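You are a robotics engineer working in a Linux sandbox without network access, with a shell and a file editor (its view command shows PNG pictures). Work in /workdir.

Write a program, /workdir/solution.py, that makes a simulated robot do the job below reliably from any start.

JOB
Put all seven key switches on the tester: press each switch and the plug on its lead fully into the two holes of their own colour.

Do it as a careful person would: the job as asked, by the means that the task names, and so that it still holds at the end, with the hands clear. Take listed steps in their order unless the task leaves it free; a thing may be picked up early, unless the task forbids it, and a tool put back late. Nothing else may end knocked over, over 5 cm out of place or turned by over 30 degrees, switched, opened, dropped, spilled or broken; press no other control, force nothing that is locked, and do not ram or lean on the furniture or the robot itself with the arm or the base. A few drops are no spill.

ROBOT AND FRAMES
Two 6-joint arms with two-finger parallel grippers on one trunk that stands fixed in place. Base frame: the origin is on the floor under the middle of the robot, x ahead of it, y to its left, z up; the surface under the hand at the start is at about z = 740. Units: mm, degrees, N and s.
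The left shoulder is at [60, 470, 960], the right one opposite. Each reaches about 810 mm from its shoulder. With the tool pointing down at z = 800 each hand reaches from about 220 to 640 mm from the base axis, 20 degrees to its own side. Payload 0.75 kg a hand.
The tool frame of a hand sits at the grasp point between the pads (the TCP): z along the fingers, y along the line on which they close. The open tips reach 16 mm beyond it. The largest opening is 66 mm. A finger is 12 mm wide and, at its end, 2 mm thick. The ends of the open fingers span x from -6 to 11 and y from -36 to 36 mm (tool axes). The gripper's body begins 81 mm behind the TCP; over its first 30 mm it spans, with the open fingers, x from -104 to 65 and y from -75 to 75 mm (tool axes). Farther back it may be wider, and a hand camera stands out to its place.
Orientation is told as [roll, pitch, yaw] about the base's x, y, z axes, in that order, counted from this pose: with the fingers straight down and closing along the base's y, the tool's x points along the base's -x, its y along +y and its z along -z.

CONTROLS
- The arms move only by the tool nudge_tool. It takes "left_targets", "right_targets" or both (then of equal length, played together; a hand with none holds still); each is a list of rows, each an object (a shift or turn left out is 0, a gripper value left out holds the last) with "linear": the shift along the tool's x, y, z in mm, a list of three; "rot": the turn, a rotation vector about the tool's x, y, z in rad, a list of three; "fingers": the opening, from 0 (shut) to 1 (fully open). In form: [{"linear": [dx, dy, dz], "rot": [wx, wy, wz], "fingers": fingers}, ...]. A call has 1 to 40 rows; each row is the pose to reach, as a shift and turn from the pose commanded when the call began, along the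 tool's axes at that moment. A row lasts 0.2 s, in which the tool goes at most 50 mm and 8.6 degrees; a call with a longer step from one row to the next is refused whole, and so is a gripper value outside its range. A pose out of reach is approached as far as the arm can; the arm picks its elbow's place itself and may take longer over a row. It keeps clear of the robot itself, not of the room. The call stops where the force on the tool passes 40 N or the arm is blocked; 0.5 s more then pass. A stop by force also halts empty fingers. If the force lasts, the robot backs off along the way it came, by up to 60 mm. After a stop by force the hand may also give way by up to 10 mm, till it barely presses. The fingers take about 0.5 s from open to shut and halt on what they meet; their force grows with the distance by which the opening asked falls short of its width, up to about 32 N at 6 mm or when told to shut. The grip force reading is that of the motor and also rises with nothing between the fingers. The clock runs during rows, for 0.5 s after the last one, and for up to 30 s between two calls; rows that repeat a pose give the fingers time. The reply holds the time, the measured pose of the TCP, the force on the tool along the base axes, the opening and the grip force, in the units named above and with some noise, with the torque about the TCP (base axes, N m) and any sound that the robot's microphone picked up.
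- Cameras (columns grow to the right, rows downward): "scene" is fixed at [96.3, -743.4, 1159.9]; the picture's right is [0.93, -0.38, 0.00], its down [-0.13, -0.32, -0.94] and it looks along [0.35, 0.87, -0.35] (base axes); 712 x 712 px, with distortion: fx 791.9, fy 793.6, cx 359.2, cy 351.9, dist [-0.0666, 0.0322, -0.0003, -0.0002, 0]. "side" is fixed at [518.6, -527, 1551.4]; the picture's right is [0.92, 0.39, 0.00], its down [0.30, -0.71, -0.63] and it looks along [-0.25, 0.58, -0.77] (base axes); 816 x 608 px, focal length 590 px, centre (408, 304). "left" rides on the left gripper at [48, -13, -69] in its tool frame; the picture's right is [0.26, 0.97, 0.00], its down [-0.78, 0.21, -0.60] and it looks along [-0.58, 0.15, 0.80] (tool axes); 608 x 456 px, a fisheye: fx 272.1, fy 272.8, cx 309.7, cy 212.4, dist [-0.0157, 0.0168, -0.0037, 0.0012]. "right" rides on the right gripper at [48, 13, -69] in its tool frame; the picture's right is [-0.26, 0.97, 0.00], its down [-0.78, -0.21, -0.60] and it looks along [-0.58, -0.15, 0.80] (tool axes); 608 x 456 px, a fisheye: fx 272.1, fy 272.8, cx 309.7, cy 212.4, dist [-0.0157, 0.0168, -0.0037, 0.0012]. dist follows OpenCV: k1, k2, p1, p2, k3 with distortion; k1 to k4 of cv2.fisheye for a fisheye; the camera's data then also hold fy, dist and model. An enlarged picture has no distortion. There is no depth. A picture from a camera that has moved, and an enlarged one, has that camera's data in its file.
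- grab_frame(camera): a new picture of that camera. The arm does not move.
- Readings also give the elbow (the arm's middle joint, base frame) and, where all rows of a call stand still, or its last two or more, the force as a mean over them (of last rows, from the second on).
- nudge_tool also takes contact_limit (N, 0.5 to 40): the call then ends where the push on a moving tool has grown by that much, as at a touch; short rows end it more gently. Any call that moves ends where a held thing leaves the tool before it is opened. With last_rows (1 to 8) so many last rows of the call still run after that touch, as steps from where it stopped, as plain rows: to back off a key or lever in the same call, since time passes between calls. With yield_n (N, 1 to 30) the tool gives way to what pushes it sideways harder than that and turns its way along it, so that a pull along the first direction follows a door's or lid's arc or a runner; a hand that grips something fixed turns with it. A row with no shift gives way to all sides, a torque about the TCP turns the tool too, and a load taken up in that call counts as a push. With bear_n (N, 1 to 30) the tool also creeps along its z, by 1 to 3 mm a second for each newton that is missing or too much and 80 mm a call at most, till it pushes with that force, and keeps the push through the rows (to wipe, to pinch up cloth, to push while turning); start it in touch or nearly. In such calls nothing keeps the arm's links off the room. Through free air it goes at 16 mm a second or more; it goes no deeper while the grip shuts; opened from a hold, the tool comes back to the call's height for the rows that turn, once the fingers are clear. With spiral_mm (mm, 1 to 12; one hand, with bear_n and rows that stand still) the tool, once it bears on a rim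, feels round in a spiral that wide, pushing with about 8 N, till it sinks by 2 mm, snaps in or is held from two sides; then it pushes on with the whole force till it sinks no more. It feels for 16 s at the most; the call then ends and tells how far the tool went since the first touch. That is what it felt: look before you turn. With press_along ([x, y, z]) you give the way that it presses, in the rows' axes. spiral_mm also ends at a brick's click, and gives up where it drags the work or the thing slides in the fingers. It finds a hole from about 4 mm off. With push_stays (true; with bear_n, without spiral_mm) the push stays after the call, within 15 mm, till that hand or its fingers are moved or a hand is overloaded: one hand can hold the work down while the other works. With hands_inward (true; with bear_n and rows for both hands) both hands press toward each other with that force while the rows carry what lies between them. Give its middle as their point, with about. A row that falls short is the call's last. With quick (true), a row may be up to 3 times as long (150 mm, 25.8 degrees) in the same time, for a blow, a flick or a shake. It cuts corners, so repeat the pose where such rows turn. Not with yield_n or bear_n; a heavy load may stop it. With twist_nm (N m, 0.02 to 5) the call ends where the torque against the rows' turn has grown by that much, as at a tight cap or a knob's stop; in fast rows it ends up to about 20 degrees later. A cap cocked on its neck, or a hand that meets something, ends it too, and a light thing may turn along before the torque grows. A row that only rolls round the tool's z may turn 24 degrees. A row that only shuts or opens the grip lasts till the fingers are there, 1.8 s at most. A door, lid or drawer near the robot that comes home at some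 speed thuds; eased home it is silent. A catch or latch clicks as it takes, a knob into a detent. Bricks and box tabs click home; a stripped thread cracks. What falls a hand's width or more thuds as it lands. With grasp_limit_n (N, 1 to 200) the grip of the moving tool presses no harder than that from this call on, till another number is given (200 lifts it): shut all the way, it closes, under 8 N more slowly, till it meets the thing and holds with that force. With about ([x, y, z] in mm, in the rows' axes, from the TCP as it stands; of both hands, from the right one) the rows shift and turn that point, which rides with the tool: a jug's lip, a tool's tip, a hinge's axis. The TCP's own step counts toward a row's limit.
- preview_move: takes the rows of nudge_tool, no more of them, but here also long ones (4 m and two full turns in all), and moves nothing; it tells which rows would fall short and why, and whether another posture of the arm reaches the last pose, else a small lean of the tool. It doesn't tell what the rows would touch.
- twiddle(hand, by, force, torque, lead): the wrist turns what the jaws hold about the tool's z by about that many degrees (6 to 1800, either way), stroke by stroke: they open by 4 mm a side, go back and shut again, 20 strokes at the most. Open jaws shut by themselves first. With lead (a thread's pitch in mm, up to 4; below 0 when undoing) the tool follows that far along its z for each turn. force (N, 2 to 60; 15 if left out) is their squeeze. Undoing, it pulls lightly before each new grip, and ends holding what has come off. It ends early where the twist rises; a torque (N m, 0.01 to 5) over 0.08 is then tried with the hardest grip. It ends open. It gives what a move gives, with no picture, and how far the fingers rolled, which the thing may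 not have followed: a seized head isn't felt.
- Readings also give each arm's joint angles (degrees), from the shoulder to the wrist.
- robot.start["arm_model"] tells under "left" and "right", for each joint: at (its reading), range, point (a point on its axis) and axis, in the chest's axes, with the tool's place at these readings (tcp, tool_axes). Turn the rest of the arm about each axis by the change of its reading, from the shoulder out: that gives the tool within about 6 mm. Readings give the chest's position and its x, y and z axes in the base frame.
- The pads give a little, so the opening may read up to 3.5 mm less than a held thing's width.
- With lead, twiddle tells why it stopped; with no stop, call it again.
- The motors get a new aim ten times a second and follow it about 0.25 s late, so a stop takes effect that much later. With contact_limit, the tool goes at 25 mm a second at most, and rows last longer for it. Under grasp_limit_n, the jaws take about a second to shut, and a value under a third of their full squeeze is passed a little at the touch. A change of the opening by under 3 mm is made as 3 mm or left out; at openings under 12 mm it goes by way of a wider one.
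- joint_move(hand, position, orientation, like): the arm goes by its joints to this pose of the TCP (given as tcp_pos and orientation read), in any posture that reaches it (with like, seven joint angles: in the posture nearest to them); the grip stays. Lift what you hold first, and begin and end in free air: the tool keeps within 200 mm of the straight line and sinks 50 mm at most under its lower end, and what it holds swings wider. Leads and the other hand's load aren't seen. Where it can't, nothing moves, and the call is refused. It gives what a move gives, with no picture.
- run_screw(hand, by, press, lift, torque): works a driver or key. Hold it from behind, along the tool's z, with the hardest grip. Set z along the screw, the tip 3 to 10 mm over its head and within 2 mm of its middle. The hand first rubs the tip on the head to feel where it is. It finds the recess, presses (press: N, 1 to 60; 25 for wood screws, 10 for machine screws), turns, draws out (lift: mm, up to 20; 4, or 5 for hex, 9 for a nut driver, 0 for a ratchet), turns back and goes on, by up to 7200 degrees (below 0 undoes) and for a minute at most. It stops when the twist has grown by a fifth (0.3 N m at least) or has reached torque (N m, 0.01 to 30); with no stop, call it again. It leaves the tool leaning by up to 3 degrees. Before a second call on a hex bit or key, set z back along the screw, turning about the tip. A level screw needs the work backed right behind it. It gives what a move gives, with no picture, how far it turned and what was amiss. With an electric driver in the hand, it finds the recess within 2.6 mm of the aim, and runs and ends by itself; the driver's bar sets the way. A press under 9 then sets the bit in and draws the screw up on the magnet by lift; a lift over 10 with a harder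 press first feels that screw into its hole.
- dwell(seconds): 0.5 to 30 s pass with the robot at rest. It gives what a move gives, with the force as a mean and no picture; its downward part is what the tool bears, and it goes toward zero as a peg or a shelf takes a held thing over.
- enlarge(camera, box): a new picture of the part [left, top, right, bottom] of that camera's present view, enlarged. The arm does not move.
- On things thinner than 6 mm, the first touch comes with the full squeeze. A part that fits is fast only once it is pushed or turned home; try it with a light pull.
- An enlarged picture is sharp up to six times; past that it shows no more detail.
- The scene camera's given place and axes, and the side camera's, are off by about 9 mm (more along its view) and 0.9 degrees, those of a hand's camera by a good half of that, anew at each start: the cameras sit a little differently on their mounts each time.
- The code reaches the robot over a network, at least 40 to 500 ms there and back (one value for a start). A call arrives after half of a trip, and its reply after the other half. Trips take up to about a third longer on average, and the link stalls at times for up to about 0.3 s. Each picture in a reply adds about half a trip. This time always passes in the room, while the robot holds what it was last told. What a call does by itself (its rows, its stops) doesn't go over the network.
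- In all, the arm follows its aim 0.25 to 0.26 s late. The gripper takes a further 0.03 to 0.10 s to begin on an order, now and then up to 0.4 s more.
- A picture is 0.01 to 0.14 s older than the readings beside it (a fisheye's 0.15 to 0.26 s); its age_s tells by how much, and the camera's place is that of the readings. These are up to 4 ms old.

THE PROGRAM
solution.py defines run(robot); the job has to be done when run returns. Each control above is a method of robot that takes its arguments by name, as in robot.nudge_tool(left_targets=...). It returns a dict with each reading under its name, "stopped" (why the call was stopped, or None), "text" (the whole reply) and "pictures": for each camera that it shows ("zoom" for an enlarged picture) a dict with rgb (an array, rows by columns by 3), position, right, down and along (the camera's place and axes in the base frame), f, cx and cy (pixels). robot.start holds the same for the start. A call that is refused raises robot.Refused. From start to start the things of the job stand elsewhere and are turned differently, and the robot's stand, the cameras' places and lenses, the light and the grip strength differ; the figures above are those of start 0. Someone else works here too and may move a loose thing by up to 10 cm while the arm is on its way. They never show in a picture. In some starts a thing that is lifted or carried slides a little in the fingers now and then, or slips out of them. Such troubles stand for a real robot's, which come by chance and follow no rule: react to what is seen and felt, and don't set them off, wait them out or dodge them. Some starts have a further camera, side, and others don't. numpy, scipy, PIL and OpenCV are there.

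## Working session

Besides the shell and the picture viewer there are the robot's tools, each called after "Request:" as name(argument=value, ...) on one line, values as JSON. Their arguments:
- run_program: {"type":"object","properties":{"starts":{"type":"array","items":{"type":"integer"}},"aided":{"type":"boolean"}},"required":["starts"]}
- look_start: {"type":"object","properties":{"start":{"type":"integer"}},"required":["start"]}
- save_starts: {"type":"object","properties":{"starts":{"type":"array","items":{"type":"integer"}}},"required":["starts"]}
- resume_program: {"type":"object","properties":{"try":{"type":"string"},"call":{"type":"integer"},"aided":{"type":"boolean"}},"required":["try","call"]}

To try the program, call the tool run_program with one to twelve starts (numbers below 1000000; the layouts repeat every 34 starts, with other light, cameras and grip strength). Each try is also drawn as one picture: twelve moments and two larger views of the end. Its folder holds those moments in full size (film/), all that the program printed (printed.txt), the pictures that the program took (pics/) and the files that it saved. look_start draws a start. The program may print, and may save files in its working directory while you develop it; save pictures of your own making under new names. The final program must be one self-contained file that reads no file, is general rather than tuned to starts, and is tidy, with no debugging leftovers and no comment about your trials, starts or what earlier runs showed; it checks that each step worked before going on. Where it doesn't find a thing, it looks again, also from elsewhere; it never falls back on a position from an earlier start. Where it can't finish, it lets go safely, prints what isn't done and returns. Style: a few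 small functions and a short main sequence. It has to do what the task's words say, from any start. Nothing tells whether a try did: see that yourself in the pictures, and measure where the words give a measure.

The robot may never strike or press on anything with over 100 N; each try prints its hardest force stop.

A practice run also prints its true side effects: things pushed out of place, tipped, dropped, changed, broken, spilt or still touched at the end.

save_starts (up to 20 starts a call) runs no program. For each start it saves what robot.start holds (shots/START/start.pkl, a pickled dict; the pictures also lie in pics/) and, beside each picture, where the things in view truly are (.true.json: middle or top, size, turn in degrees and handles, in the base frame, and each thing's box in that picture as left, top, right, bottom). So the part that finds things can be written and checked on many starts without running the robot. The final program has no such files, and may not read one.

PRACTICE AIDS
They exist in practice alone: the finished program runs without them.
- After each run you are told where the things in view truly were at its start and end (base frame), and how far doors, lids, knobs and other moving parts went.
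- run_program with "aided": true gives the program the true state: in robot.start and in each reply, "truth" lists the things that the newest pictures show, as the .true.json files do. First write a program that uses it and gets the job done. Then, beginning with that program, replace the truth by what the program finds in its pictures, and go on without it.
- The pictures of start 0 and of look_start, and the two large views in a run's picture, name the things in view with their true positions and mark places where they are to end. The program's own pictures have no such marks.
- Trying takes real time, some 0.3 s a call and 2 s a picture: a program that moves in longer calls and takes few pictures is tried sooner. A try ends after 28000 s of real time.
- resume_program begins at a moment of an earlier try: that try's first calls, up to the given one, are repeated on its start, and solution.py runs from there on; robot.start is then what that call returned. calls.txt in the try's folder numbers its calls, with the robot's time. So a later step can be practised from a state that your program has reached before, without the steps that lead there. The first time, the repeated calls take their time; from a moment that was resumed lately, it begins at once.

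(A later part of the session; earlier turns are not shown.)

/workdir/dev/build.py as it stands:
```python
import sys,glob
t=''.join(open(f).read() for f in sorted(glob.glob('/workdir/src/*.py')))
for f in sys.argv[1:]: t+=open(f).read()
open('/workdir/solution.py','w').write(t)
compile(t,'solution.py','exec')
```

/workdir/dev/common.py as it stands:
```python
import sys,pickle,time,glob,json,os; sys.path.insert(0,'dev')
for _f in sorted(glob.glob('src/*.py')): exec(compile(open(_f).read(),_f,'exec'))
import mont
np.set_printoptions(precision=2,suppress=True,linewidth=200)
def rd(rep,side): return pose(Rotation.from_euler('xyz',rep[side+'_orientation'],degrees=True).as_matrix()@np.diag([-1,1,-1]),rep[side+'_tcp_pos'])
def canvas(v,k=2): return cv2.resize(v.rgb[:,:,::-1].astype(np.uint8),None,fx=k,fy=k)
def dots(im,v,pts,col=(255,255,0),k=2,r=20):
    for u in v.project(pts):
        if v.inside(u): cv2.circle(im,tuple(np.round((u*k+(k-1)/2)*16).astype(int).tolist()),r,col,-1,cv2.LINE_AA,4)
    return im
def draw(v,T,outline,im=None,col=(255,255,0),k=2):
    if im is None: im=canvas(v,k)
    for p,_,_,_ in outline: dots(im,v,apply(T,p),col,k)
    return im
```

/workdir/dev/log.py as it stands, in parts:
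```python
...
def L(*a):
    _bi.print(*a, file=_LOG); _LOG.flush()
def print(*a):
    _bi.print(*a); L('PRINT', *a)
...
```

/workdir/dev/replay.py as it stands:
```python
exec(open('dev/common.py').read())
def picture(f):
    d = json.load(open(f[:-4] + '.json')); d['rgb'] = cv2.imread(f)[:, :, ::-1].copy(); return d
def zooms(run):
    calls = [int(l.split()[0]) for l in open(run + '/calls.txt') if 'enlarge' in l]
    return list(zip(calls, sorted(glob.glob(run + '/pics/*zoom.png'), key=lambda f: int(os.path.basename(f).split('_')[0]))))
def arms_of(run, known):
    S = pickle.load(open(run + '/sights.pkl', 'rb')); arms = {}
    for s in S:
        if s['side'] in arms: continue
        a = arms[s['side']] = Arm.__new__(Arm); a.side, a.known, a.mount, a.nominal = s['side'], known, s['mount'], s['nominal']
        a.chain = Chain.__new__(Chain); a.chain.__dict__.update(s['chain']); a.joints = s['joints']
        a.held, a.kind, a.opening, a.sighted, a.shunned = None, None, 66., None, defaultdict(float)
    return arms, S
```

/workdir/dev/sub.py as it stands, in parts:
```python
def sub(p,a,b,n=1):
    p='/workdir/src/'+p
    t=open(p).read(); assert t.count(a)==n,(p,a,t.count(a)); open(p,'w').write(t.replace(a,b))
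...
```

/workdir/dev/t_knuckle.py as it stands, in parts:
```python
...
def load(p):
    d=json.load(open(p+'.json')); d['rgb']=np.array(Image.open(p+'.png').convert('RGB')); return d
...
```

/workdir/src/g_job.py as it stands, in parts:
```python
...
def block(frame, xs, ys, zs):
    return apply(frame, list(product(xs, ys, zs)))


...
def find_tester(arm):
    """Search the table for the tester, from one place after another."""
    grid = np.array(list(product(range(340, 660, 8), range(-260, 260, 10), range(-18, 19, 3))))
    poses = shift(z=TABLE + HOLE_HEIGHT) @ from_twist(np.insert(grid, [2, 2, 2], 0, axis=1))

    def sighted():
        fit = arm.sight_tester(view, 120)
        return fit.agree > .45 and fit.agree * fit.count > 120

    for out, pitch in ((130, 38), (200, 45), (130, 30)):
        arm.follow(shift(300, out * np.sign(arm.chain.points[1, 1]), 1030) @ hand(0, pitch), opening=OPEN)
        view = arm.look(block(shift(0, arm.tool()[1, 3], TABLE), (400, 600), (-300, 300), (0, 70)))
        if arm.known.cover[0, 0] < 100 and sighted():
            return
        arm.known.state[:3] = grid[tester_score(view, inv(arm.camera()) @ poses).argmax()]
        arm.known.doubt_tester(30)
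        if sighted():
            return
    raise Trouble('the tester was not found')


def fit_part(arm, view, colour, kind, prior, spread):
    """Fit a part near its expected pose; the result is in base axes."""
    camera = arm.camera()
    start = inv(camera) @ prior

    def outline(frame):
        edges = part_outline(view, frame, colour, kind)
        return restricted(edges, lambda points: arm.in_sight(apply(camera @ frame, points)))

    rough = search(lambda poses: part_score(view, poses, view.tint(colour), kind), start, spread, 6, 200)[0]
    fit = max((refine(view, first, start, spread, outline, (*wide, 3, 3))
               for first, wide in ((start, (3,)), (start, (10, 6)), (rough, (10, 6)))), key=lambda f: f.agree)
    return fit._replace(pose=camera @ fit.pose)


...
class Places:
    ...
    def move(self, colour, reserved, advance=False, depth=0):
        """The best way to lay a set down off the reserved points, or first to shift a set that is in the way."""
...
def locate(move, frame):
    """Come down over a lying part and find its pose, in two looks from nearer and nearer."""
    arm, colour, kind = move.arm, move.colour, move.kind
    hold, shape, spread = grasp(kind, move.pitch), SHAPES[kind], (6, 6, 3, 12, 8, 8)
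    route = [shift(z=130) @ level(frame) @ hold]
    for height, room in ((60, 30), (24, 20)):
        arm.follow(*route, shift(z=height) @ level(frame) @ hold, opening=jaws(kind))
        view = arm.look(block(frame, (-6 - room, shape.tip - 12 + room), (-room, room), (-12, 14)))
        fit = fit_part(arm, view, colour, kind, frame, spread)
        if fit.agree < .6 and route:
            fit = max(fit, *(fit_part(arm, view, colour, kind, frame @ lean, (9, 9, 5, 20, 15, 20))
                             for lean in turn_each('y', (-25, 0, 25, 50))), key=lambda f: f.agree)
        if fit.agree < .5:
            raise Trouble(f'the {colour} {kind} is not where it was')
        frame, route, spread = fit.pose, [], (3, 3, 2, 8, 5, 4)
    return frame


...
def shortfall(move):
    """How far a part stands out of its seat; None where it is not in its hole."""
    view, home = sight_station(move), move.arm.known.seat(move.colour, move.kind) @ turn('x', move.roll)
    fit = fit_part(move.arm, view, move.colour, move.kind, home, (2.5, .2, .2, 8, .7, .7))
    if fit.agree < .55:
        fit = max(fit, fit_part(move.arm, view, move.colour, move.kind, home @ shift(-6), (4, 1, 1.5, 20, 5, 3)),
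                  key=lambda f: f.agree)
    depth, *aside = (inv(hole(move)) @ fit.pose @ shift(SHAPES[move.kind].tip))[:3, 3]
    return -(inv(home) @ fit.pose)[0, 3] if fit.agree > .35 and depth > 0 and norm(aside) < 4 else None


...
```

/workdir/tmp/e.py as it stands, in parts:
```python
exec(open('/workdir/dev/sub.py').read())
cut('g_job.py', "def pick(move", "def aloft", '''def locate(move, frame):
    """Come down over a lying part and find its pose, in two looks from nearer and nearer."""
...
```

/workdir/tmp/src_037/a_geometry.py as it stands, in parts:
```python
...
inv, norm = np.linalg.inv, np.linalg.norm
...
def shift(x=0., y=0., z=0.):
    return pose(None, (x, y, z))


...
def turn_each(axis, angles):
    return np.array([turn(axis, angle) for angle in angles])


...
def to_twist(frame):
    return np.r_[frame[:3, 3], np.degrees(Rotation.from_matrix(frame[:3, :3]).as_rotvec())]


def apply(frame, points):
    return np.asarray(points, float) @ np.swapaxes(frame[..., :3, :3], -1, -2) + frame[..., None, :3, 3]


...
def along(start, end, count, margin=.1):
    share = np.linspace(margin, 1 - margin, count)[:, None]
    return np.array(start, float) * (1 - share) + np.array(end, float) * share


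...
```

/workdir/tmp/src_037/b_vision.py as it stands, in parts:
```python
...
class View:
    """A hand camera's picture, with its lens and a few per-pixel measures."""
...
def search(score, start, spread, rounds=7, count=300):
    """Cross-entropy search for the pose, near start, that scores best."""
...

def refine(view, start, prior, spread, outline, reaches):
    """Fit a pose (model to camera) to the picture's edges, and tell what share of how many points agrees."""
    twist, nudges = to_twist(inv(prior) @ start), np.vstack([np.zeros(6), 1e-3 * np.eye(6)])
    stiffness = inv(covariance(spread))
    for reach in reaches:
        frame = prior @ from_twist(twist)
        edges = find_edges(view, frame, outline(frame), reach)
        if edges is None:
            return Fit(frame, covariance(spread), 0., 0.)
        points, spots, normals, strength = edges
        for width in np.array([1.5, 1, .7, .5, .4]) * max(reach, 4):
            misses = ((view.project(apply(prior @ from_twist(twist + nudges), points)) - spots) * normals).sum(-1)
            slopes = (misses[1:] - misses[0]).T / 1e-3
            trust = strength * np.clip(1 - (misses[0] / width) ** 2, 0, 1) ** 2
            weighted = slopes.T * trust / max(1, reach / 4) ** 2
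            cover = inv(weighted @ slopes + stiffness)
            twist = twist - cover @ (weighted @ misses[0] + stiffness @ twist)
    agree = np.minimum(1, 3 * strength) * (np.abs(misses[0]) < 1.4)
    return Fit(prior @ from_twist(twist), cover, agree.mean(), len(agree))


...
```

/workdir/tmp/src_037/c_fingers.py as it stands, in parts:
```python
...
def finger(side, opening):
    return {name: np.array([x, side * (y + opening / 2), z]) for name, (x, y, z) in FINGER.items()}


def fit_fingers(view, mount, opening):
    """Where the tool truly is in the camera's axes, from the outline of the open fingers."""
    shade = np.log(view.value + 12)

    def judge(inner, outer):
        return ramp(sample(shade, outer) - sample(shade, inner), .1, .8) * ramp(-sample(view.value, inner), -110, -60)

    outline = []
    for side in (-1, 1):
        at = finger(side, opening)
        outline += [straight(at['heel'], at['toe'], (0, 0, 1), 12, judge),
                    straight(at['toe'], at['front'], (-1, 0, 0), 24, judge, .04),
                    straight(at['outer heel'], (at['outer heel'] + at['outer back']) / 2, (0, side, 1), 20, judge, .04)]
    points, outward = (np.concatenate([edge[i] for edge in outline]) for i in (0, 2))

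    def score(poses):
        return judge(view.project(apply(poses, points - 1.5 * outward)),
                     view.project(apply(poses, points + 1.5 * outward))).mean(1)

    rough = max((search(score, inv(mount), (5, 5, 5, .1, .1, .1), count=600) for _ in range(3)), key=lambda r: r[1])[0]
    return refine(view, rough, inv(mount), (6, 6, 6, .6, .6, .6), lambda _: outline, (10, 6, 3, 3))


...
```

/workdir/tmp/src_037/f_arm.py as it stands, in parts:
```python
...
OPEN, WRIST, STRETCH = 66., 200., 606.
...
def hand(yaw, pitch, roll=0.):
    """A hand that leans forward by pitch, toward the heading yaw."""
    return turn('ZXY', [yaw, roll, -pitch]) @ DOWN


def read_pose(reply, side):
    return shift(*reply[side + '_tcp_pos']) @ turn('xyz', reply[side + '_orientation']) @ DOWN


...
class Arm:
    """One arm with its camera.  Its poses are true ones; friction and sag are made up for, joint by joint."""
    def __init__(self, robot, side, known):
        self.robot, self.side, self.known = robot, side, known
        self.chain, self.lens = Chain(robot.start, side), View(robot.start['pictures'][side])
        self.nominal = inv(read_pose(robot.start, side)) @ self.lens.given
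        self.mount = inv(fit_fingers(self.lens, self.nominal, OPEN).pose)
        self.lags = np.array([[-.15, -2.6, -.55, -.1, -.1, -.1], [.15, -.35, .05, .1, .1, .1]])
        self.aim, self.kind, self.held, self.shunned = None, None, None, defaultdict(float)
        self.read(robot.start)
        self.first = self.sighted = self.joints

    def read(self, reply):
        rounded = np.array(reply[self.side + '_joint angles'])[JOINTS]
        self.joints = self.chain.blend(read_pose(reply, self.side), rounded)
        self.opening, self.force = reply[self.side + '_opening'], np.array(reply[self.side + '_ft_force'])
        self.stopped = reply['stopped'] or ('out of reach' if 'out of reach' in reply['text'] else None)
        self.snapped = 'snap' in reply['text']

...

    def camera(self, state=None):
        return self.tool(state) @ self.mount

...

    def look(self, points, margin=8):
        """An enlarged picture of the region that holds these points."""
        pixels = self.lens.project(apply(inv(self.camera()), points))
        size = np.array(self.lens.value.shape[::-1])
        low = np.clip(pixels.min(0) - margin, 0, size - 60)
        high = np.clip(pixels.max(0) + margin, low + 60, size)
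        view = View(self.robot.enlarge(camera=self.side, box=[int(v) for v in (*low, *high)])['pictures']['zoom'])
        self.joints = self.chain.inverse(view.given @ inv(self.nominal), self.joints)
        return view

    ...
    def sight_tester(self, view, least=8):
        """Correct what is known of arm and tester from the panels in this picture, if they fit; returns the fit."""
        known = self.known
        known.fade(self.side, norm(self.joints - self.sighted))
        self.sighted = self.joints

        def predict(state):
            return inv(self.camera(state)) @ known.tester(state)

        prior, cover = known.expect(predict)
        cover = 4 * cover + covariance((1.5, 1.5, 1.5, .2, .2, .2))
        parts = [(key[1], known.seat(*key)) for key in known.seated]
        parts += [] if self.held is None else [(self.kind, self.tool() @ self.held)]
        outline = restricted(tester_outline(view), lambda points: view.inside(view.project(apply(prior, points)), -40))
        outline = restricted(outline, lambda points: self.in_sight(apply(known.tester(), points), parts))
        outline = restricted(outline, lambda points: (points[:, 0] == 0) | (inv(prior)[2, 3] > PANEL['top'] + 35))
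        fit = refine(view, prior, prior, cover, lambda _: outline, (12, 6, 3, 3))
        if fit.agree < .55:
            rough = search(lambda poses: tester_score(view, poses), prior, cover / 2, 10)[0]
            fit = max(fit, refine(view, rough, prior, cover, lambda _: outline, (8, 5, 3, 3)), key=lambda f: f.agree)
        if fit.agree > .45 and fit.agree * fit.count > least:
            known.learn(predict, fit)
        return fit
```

View /workdir/tmp/m.jpg

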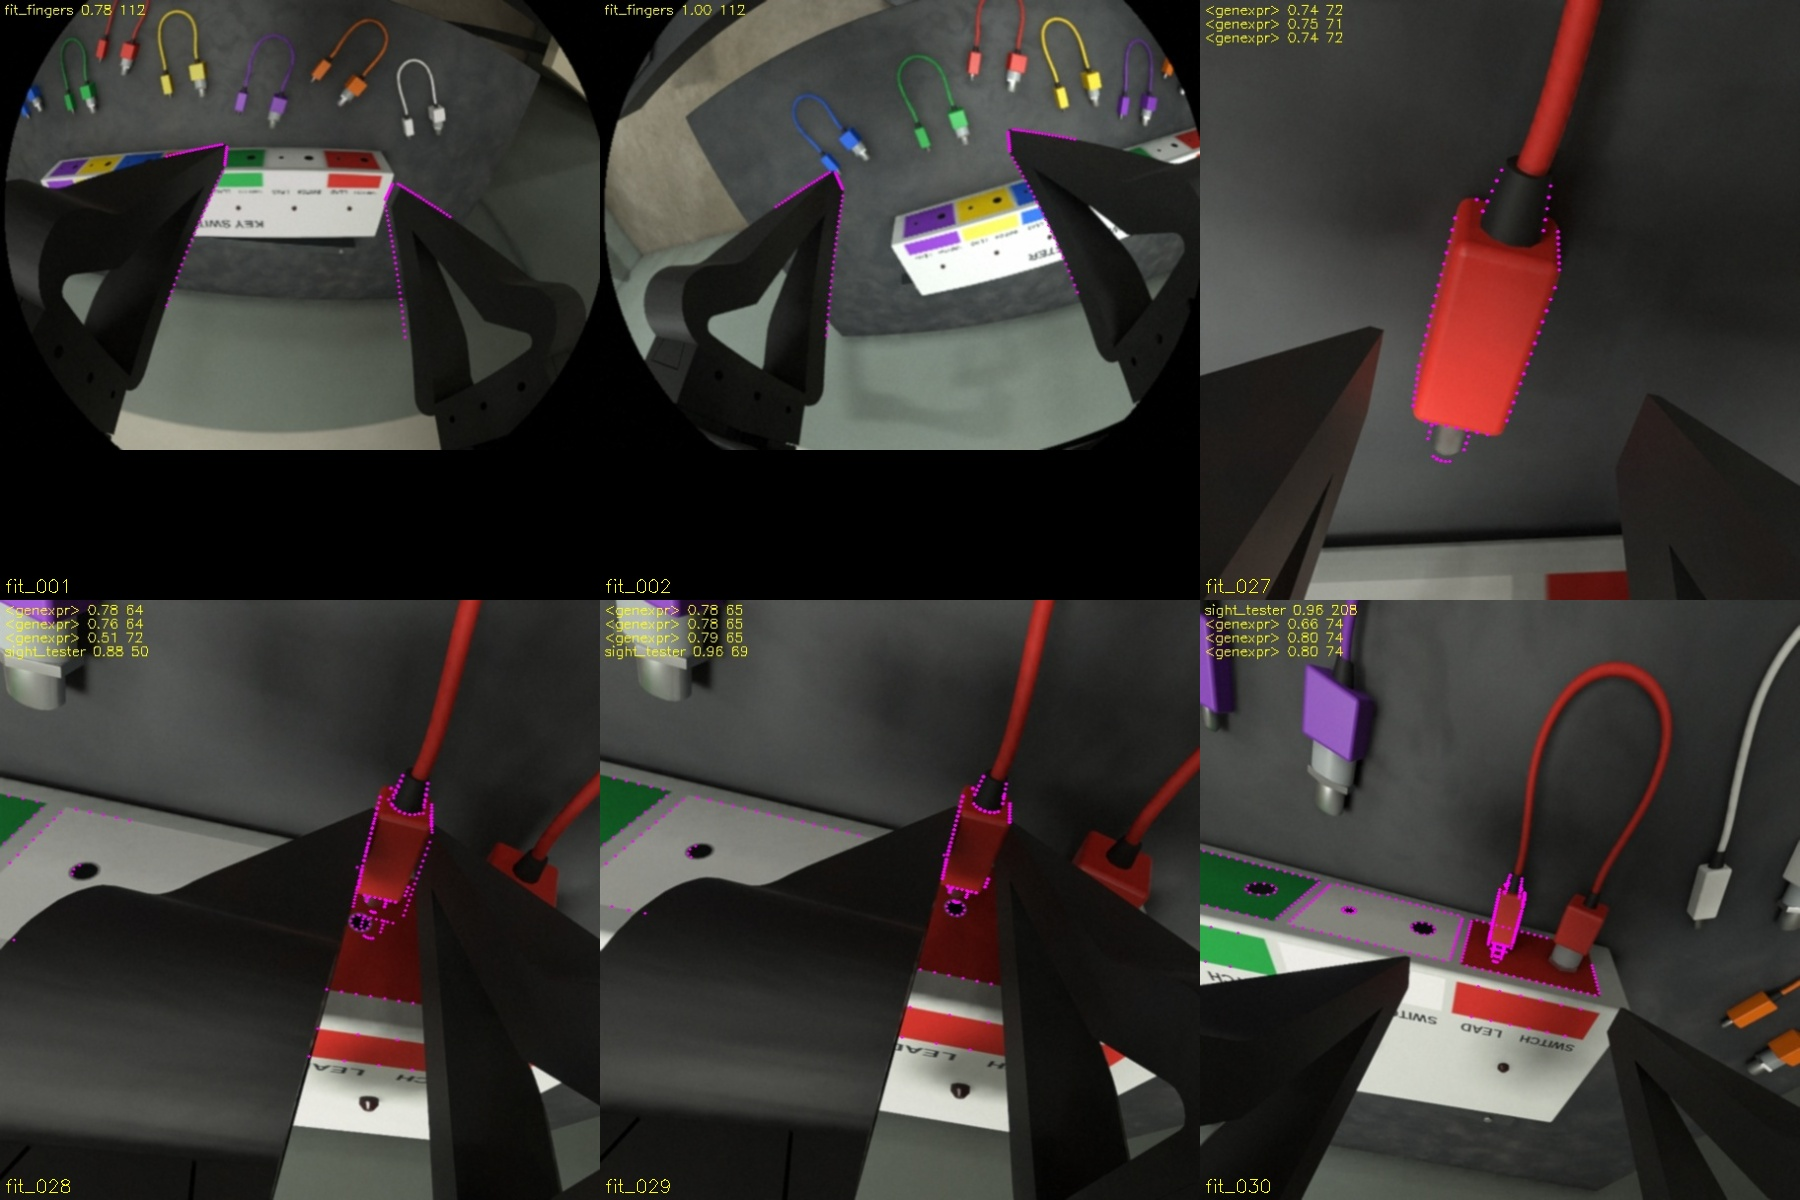

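```bash
cd /workdir && ls shots | wc -l && cat dev/t_fing.py | head -40; cat > dev/t_fing2.py <<'E'
exec(open('dev/replay.py').read())
import re
def starts():
    for d in sorted(glob.glob('runs/03[78]_*')):
        S=pickle.load(open(d+'/sights.pkl','rb'))
        for side in ('left','right'):
            s=next(s for s in S if s['side']==side)
            yield d[-3:],side,picture(f'{d}/pics/000_{side}.png'),s['nominal']
    for f in sorted(glob.glob('shots/*/start.pkl')):
        st=pickle.load(open(f,'rb'))
        for side in ('left','right'):
            yield f.split('/')[1],side,st['pictures'][side],inv(read_pose(st,side))@View(st['pictures'][side]).given
if __name__=='__main__':
    A=[]
    for n,side,pic,nominal in starts():
        v=View(pic); f=fit_fingers(v,nominal,OPEN); t=to_twist(inv(nominal)@inv(f.pose)); A.append((f.agree,*t))
        if f.agree<.96: print(n,side,'%.2f'%f.agree,t)
    A=np.array(A); print(len(A),np.percentile(A[:,0],[0,5,25,50]),A[:,1:].mean(0),A[:,1:].std(0))
E
python3 dev/t_fing2.py
```

```text
34
import sys,pickle,time; sys.path.insert(0,'dev')
exec(''.join(open(f'src/{n}.py').read() for n in('a_geometry','b_vision','c_fingers')))
np.set_printoptions(precision=2,suppress=True,linewidth=200)
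def reading(rep,side): return pose(Rotation.from_euler('xyz',rep[side+'_orientation'],degrees=True).as_matrix()@np.diag([-1,1,-1]),rep[side+'_tcp_pos'])
def off(m,nom): return np.r_[m[:3,3]-nom[:3,3],to_twist(m@inv(nom))[3:]]
for s in (0,4,8,17,23,31):
    start,log=pickle.load(open(f'runs/008_start{s}/log.pkl','rb'))
    for side in('right','left'):
        nom=inv(reading(start,side))@View(start['pictures'][side]).given
        P=[l for l in log if 'pic' in l and l['side']==side]
        for i in (0,4,8,9):
            l=P[i];v=View(l['pic']);t=time.time();m,a=fit_fingers(v,nom,l['rep'][side+'_opening'])
            print(s,side,i,off(m,nom),'%.2f'%a,end=' | ' if i!=9 else '\n') if i in(0,8) else print(off(m,nom)[:3],'%.2f'%a,end=' | ' if i!=9 else '\n')
O=[]
for s in range(34):
    start=pickle.load(open(f'shots/{s}/start.pkl','rb'))
    for side in('right','left'):
        v=View(start['pictures'][side]);nom=inv(reading(start,side))@v.given
        m,a=fit_fingers(v,nom,start[side+'_opening']);O.append(np.r_[off(m,nom),a])
O=np.array(O);print(O[::2].mean(0),O[1::2].mean(0),O.std(0),np.sort(O[:,6])[:10],np.abs(O).max(0))
424 left 0.92 [-0.54  2.99 -0.31 -0.31  0.33 -0.38]
428 left 0.78 [ 0.08 -0.7  -5.44  0.06 -0.57  0.59]
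1 left 0.96 [-3.17  0.14 12.8  -0.59  0.61  0.14]
14 left 0.93 [-4.43  1.16 -3.94 -0.64  0.2   0.04]
28 left 0.78 [ 8.21 -3.02 -7.51 -0.35 -0.2   0.76]
116 [0.78 0.97 0.99 0.99] [ 0.47 -0.4  -0.04 -0.37  0.    0.01] [3.66 3.37 6.49 0.29 0.32 0.34]
```

```bash
cd /workdir && cat > dev/t_fing3.py <<'E'
src=open('dev/t_fing2.py').read().split("if __name__")[0]; exec(src)
ims=[]
for n,side,pic,nominal in starts():
    if (n,side) not in (('424','left'),('428','left'),('14','left'),('28','left')): continue
    v=View(pic)
    for k in range(6):
        f=fit_fingers(v,nominal,OPEN); print(n,'%.2f'%f.agree,to_twist(inv(nominal)@inv(f.pose)))
    im=np.clip(canvas(v,2)*2.5,0,255).astype(np.uint8)
    for s in (-1,1):
        at=finger(s,OPEN)
        for a,b in (('heel','toe'),('toe','front'),('outer heel','outer back')): dots(im,v,apply(f.pose,along(at[a],at[b],12,0)),(255,0,255))
    ims.append(im[200:900,200:1150])
cv2.imwrite('tmp/m.jpg',np.vstack([np.hstack(ims[:2]),np.hstack(ims[2:])]))
E
python3 dev/t_fing3.py
```

```text
424 0.92 [-0.54  2.99 -0.32 -0.31  0.33 -0.38]
424 0.92 [-0.54  2.99 -0.31 -0.31  0.33 -0.38]
424 0.92 [-0.54  2.99 -0.32 -0.31  0.33 -0.38]
424 0.92 [-0.53  2.99 -0.32 -0.31  0.33 -0.38]
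424 0.92 [-0.54  2.99 -0.32 -0.31  0.33 -0.38]
424 0.92 [-0.54  2.99 -0.32 -0.31  0.33 -0.38]
428 0.78 [ 0.08 -0.7  -5.44  0.06 -0.57  0.59]
428 0.78 [ 0.08 -0.7  -5.44  0.06 -0.57  0.59]
428 0.78 [ 0.08 -0.7  -5.44  0.06 -0.57  0.59]
428 0.78 [ 0.08 -0.7  -5.44  0.06 -0.57  0.59]
428 0.78 [ 0.08 -0.7  -5.44  0.06 -0.57  0.59]
428 0.78 [ 0.08 -0.7  -5.44  0.06 -0.57  0.59]
14 0.93 [-4.43  1.16 -3.94 -0.64  0.2   0.04]
14 0.93 [-4.43  1.16 -3.94 -0.64  0.2   0.05]
14 0.93 [-4.43  1.16 -3.94 -0.64  0.2   0.04]
14 0.93 [-4.43  1.16 -3.94 -0.64  0.2   0.05]
14 0.93 [-4.43  1.16 -3.94 -0.64  0.2   0.05]
14 0.93 [-4.43  1.16 -3.94 -0.64  0.2   0.04]
28 0.78 [ 8.21 -3.02 -7.51 -0.36 -0.2   0.76]
28 0.78 [ 8.21 -3.02 -7.51 -0.36 -0.2   0.76]
28 0.78 [ 8.21 -3.02 -7.51 -0.36 -0.2   0.76]
28 0.78 [ 8.21 -3.03 -7.51 -0.36 -0.2   0.76]
28 0.78 [ 8.21 -3.03 -7.51 -0.36 -0.2   0.76]
28 0.78 [ 8.21 -3.02 -7.51 -0.36 -0.2   0.76]
```

View /workdir/tmp/m.jpg

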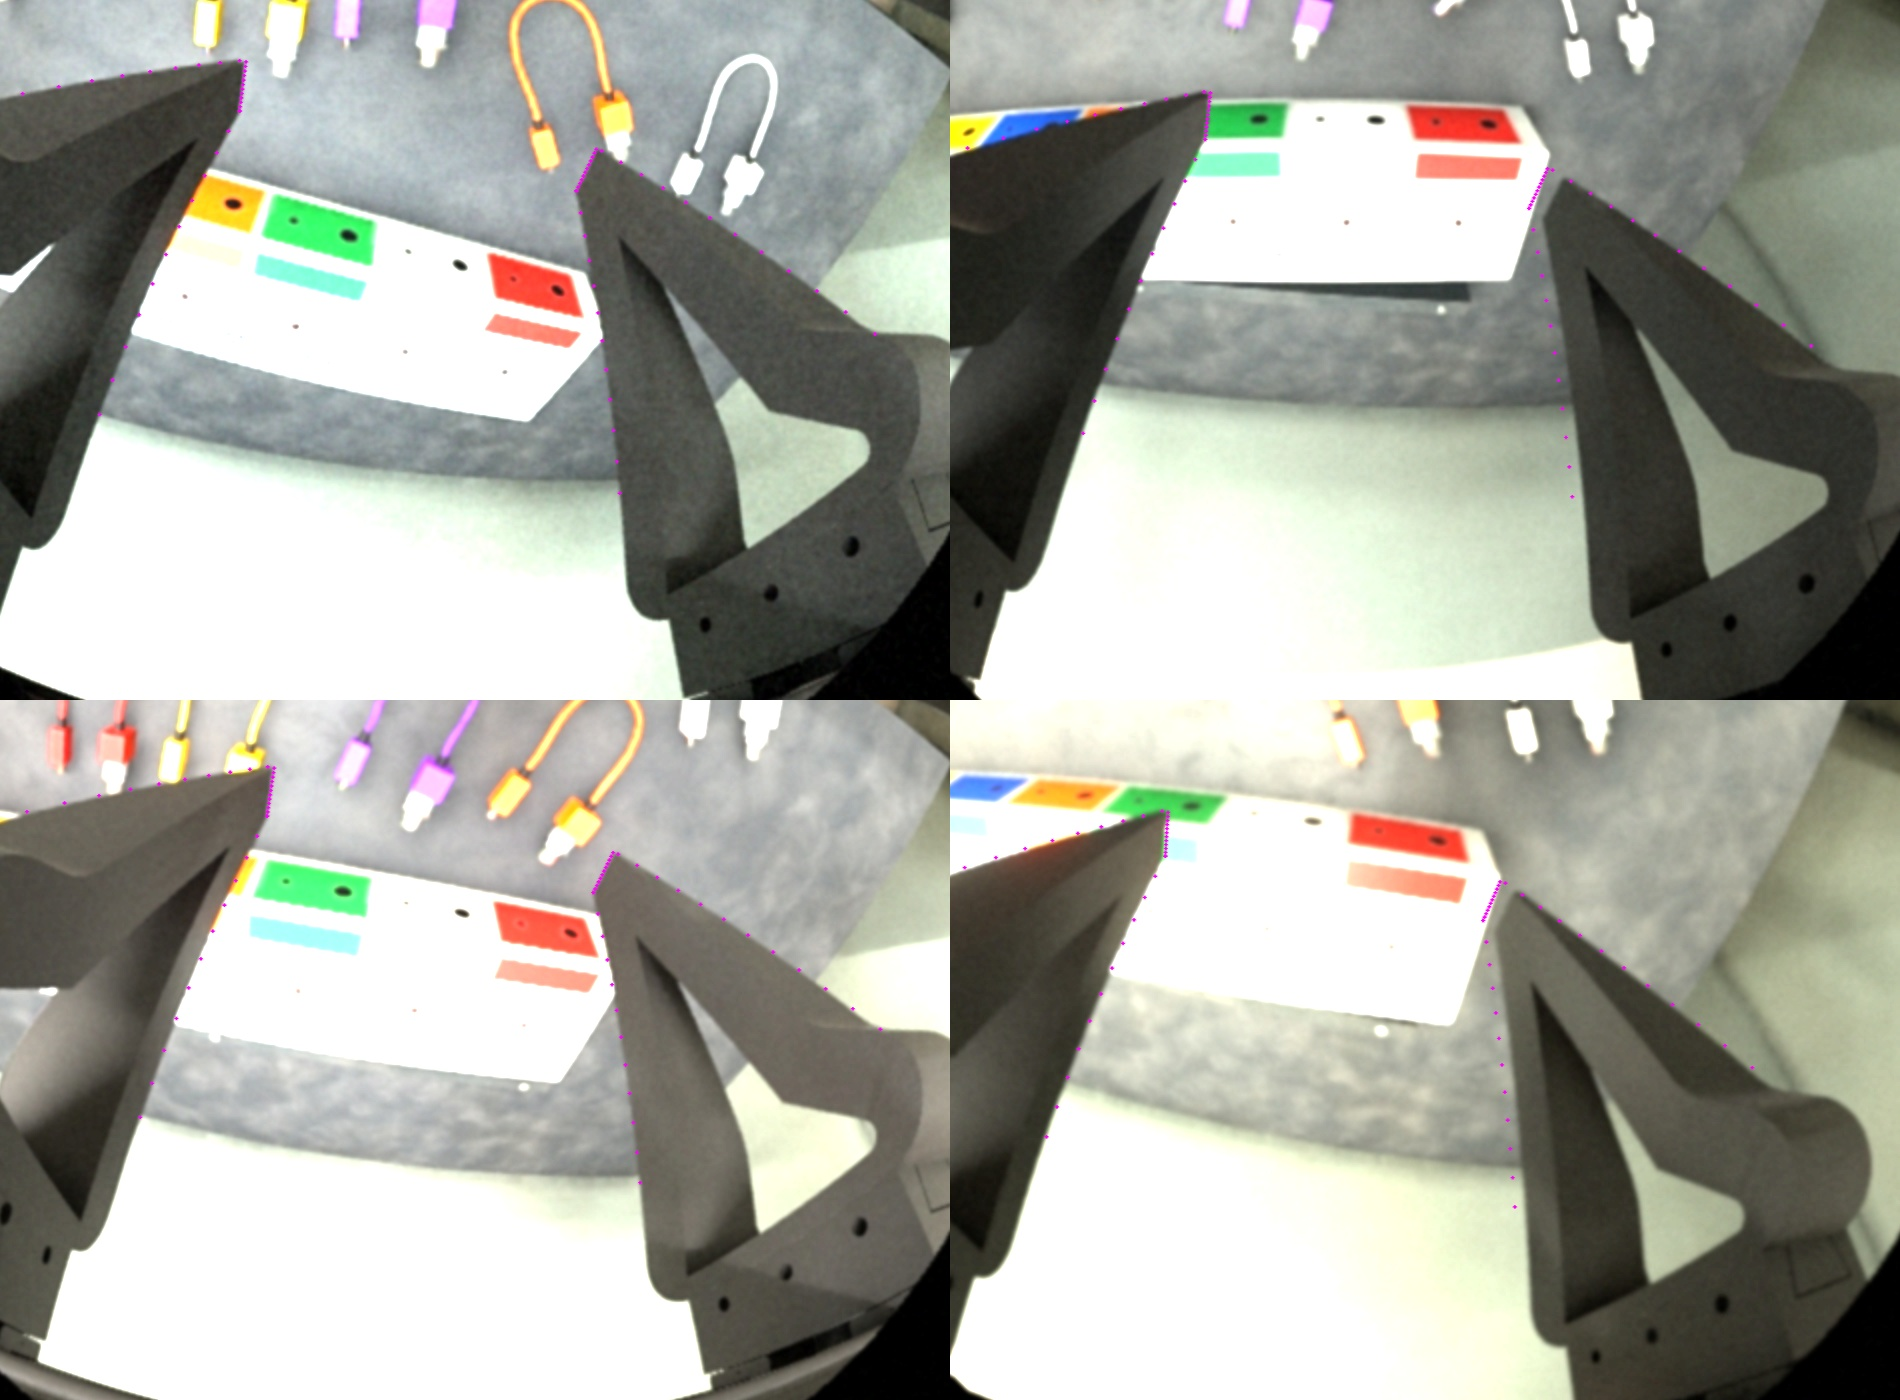

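```bash
cd /workdir && python3 - <<'E'
exec(open('dev/sub.py').read())
sub('c_fingers.py','''    rough = max((search(score, inv(mount), (5, 5, 5, .1, .1, .1), count=600) for _ in range(3)), key=lambda r: r[1])[0]
    return refine(view, rough, inv(mount), (6, 6, 6, .6, .6, .6), lambda _: outline, (10, 6, 3, 3))
''','''    firsts = [search(score, inv(mount), (5, 5, 5, .1, .1, .1), count=600)[0] for _ in range(3)]
    return best_fit(refine(view, first, inv(mount), (6, 6, 6, .6, .6, .6), lambda _: outline, (*wide, 3, 3))
                    for first in firsts for wide in ((10, 6), (3,)))
''')
sub('b_vision.py','''def refine(view, start''','''def best_fit(fits):
    return max(fits, key=lambda fit: fit.agree)


def refine(view, start''')
sub('f_arm.py','''        self.mount = inv(fit_fingers(self.lens, self.nominal, OPEN).pose)
''','''        self.fingers = fit_fingers(self.lens, self.nominal, OPEN)
''')
sub('f_arm.py','''    def camera(self, state=None):
''','''    @property
    def mount(self):
        return inv(self.fingers.pose)

    def camera(self, state=None):
''')
sub('f_arm.py','''    def look(self, points''','''    def sight_fingers(self):
        """Look at the open fingers again, unless their outline has already fitted well."""
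        if self.fingers.agree < .9:
            view = View(self.robot.grab_frame(camera=self.side)['pictures'][self.side])
            self.fingers = best_fit([self.fingers, fit_fingers(view, self.nominal, OPEN)])

    def look(self, points''')
sub('f_arm.py','''            fit = max(fit, refine(view, rough, prior, cover, lambda _: outline, (8, 5, 3, 3)), key=lambda f: f.agree)
''','''            fit = best_fit([fit, refine(view, rough, prior, cover, lambda _: outline, (8, 5, 3, 3))])
''')
sub('g_job.py','''hand(0, pitch), opening=OPEN)
        view = arm.look(block(shift(0, arm''','''hand(0, pitch), opening=OPEN)
        arm.sight_fingers()
        view = arm.look(block(shift(0, arm''')
sub('g_job.py','''    fit = max((refine(view, first, start, spread, outline, (*wide, 3, 3))
               for first, wide in ((start, (3,)), (start, (10, 6)), (rough, (10, 6)))), key=lambda f: f.agree)
''','''    fit = best_fit(refine(view, first, start, spread, outline, (*wide, 3, 3))
                   for first, wide in ((start, (10, 6)), (rough, (10, 6)), (start, (3,))))
''')
sub('g_job.py','''            fit = max(fit, *(fit_part(arm, view, colour, kind, frame @ lean, (9, 9, 5, 20, 15, 20))
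                             for lean in turn_each('y', (-25, 0, 25, 50))), key=lambda f: f.agree)
''','''            fit = best_fit([fit] + [fit_part(arm, view, colour, kind, frame @ lean, (9, 9, 5, 20, 15, 20))
                                    for lean in turn_each('y', (-25, 0, 25, 50))])
''')
sub('g_job.py','''        fit = max(fit, fit_part(move.arm, view, move.colour, move.kind, home @ shift(-6), (4, 1, 1.5, 20, 5, 3)),
                  key=lambda f: f.agree)
''','''        loose = fit_part(move.arm, view, move.colour, move.kind, home @ shift(-6), (4, 1, 1.5, 20, 5, 3))
        fit = best_fit([fit, loose])
''')
E
grep -n "key=lambda f" src/*.py; awk 'length>120' src/*.py; sed -i 's/a.side, a.known, a.mount, a.nominal = s\[.side.\], known, s\[.mount.\], s\[.nominal.\]/a.side, a.known, a.fingers, a.nominal = s["side"], known, Fit(inv(s["mount"]),None,1,1), s["nominal"]/' dev/replay.py; python3 dev/t_fing2.py
```

```text
src/b_vision.py:122:    return max(fits, key=lambda fit: fit.agree)
424 left 0.92 [-0.54  2.99 -0.31 -0.31  0.33 -0.38]
1 left 0.96 [-3.18  0.14 12.8  -0.59  0.61  0.14]
14 left 0.93 [-4.43  1.16 -3.94 -0.64  0.2   0.04]
116 [0.92 0.97 0.99 0.99] [ 0.43 -0.43  0.04 -0.38  0.01 -0.01] [3.63 3.4  6.44 0.28 0.32 0.33]
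```

```bash
cd /workdir && cat > dev/refinger.py <<'E'

_sf = Arm.sight_fingers
def _sf2(self):
    first = self.fingers
    if not hasattr(self, 'forced'):
        self.forced = True; self.fingers = first._replace(agree=.5)
    _sf(self)
    if self.fingers is not first: L('REFINGER', self.side, '%.2f -> %.2f' % (first.agree, self.fingers.agree), to_twist(inv(first.pose) @ self.fingers.pose))
Arm.sight_fingers = _sf2
E
python3 dev/build.py dev/hooks.py dev/log.py dev/refinger.py; rm -rf runs/037_*/pics
```

```text
(no output)
```

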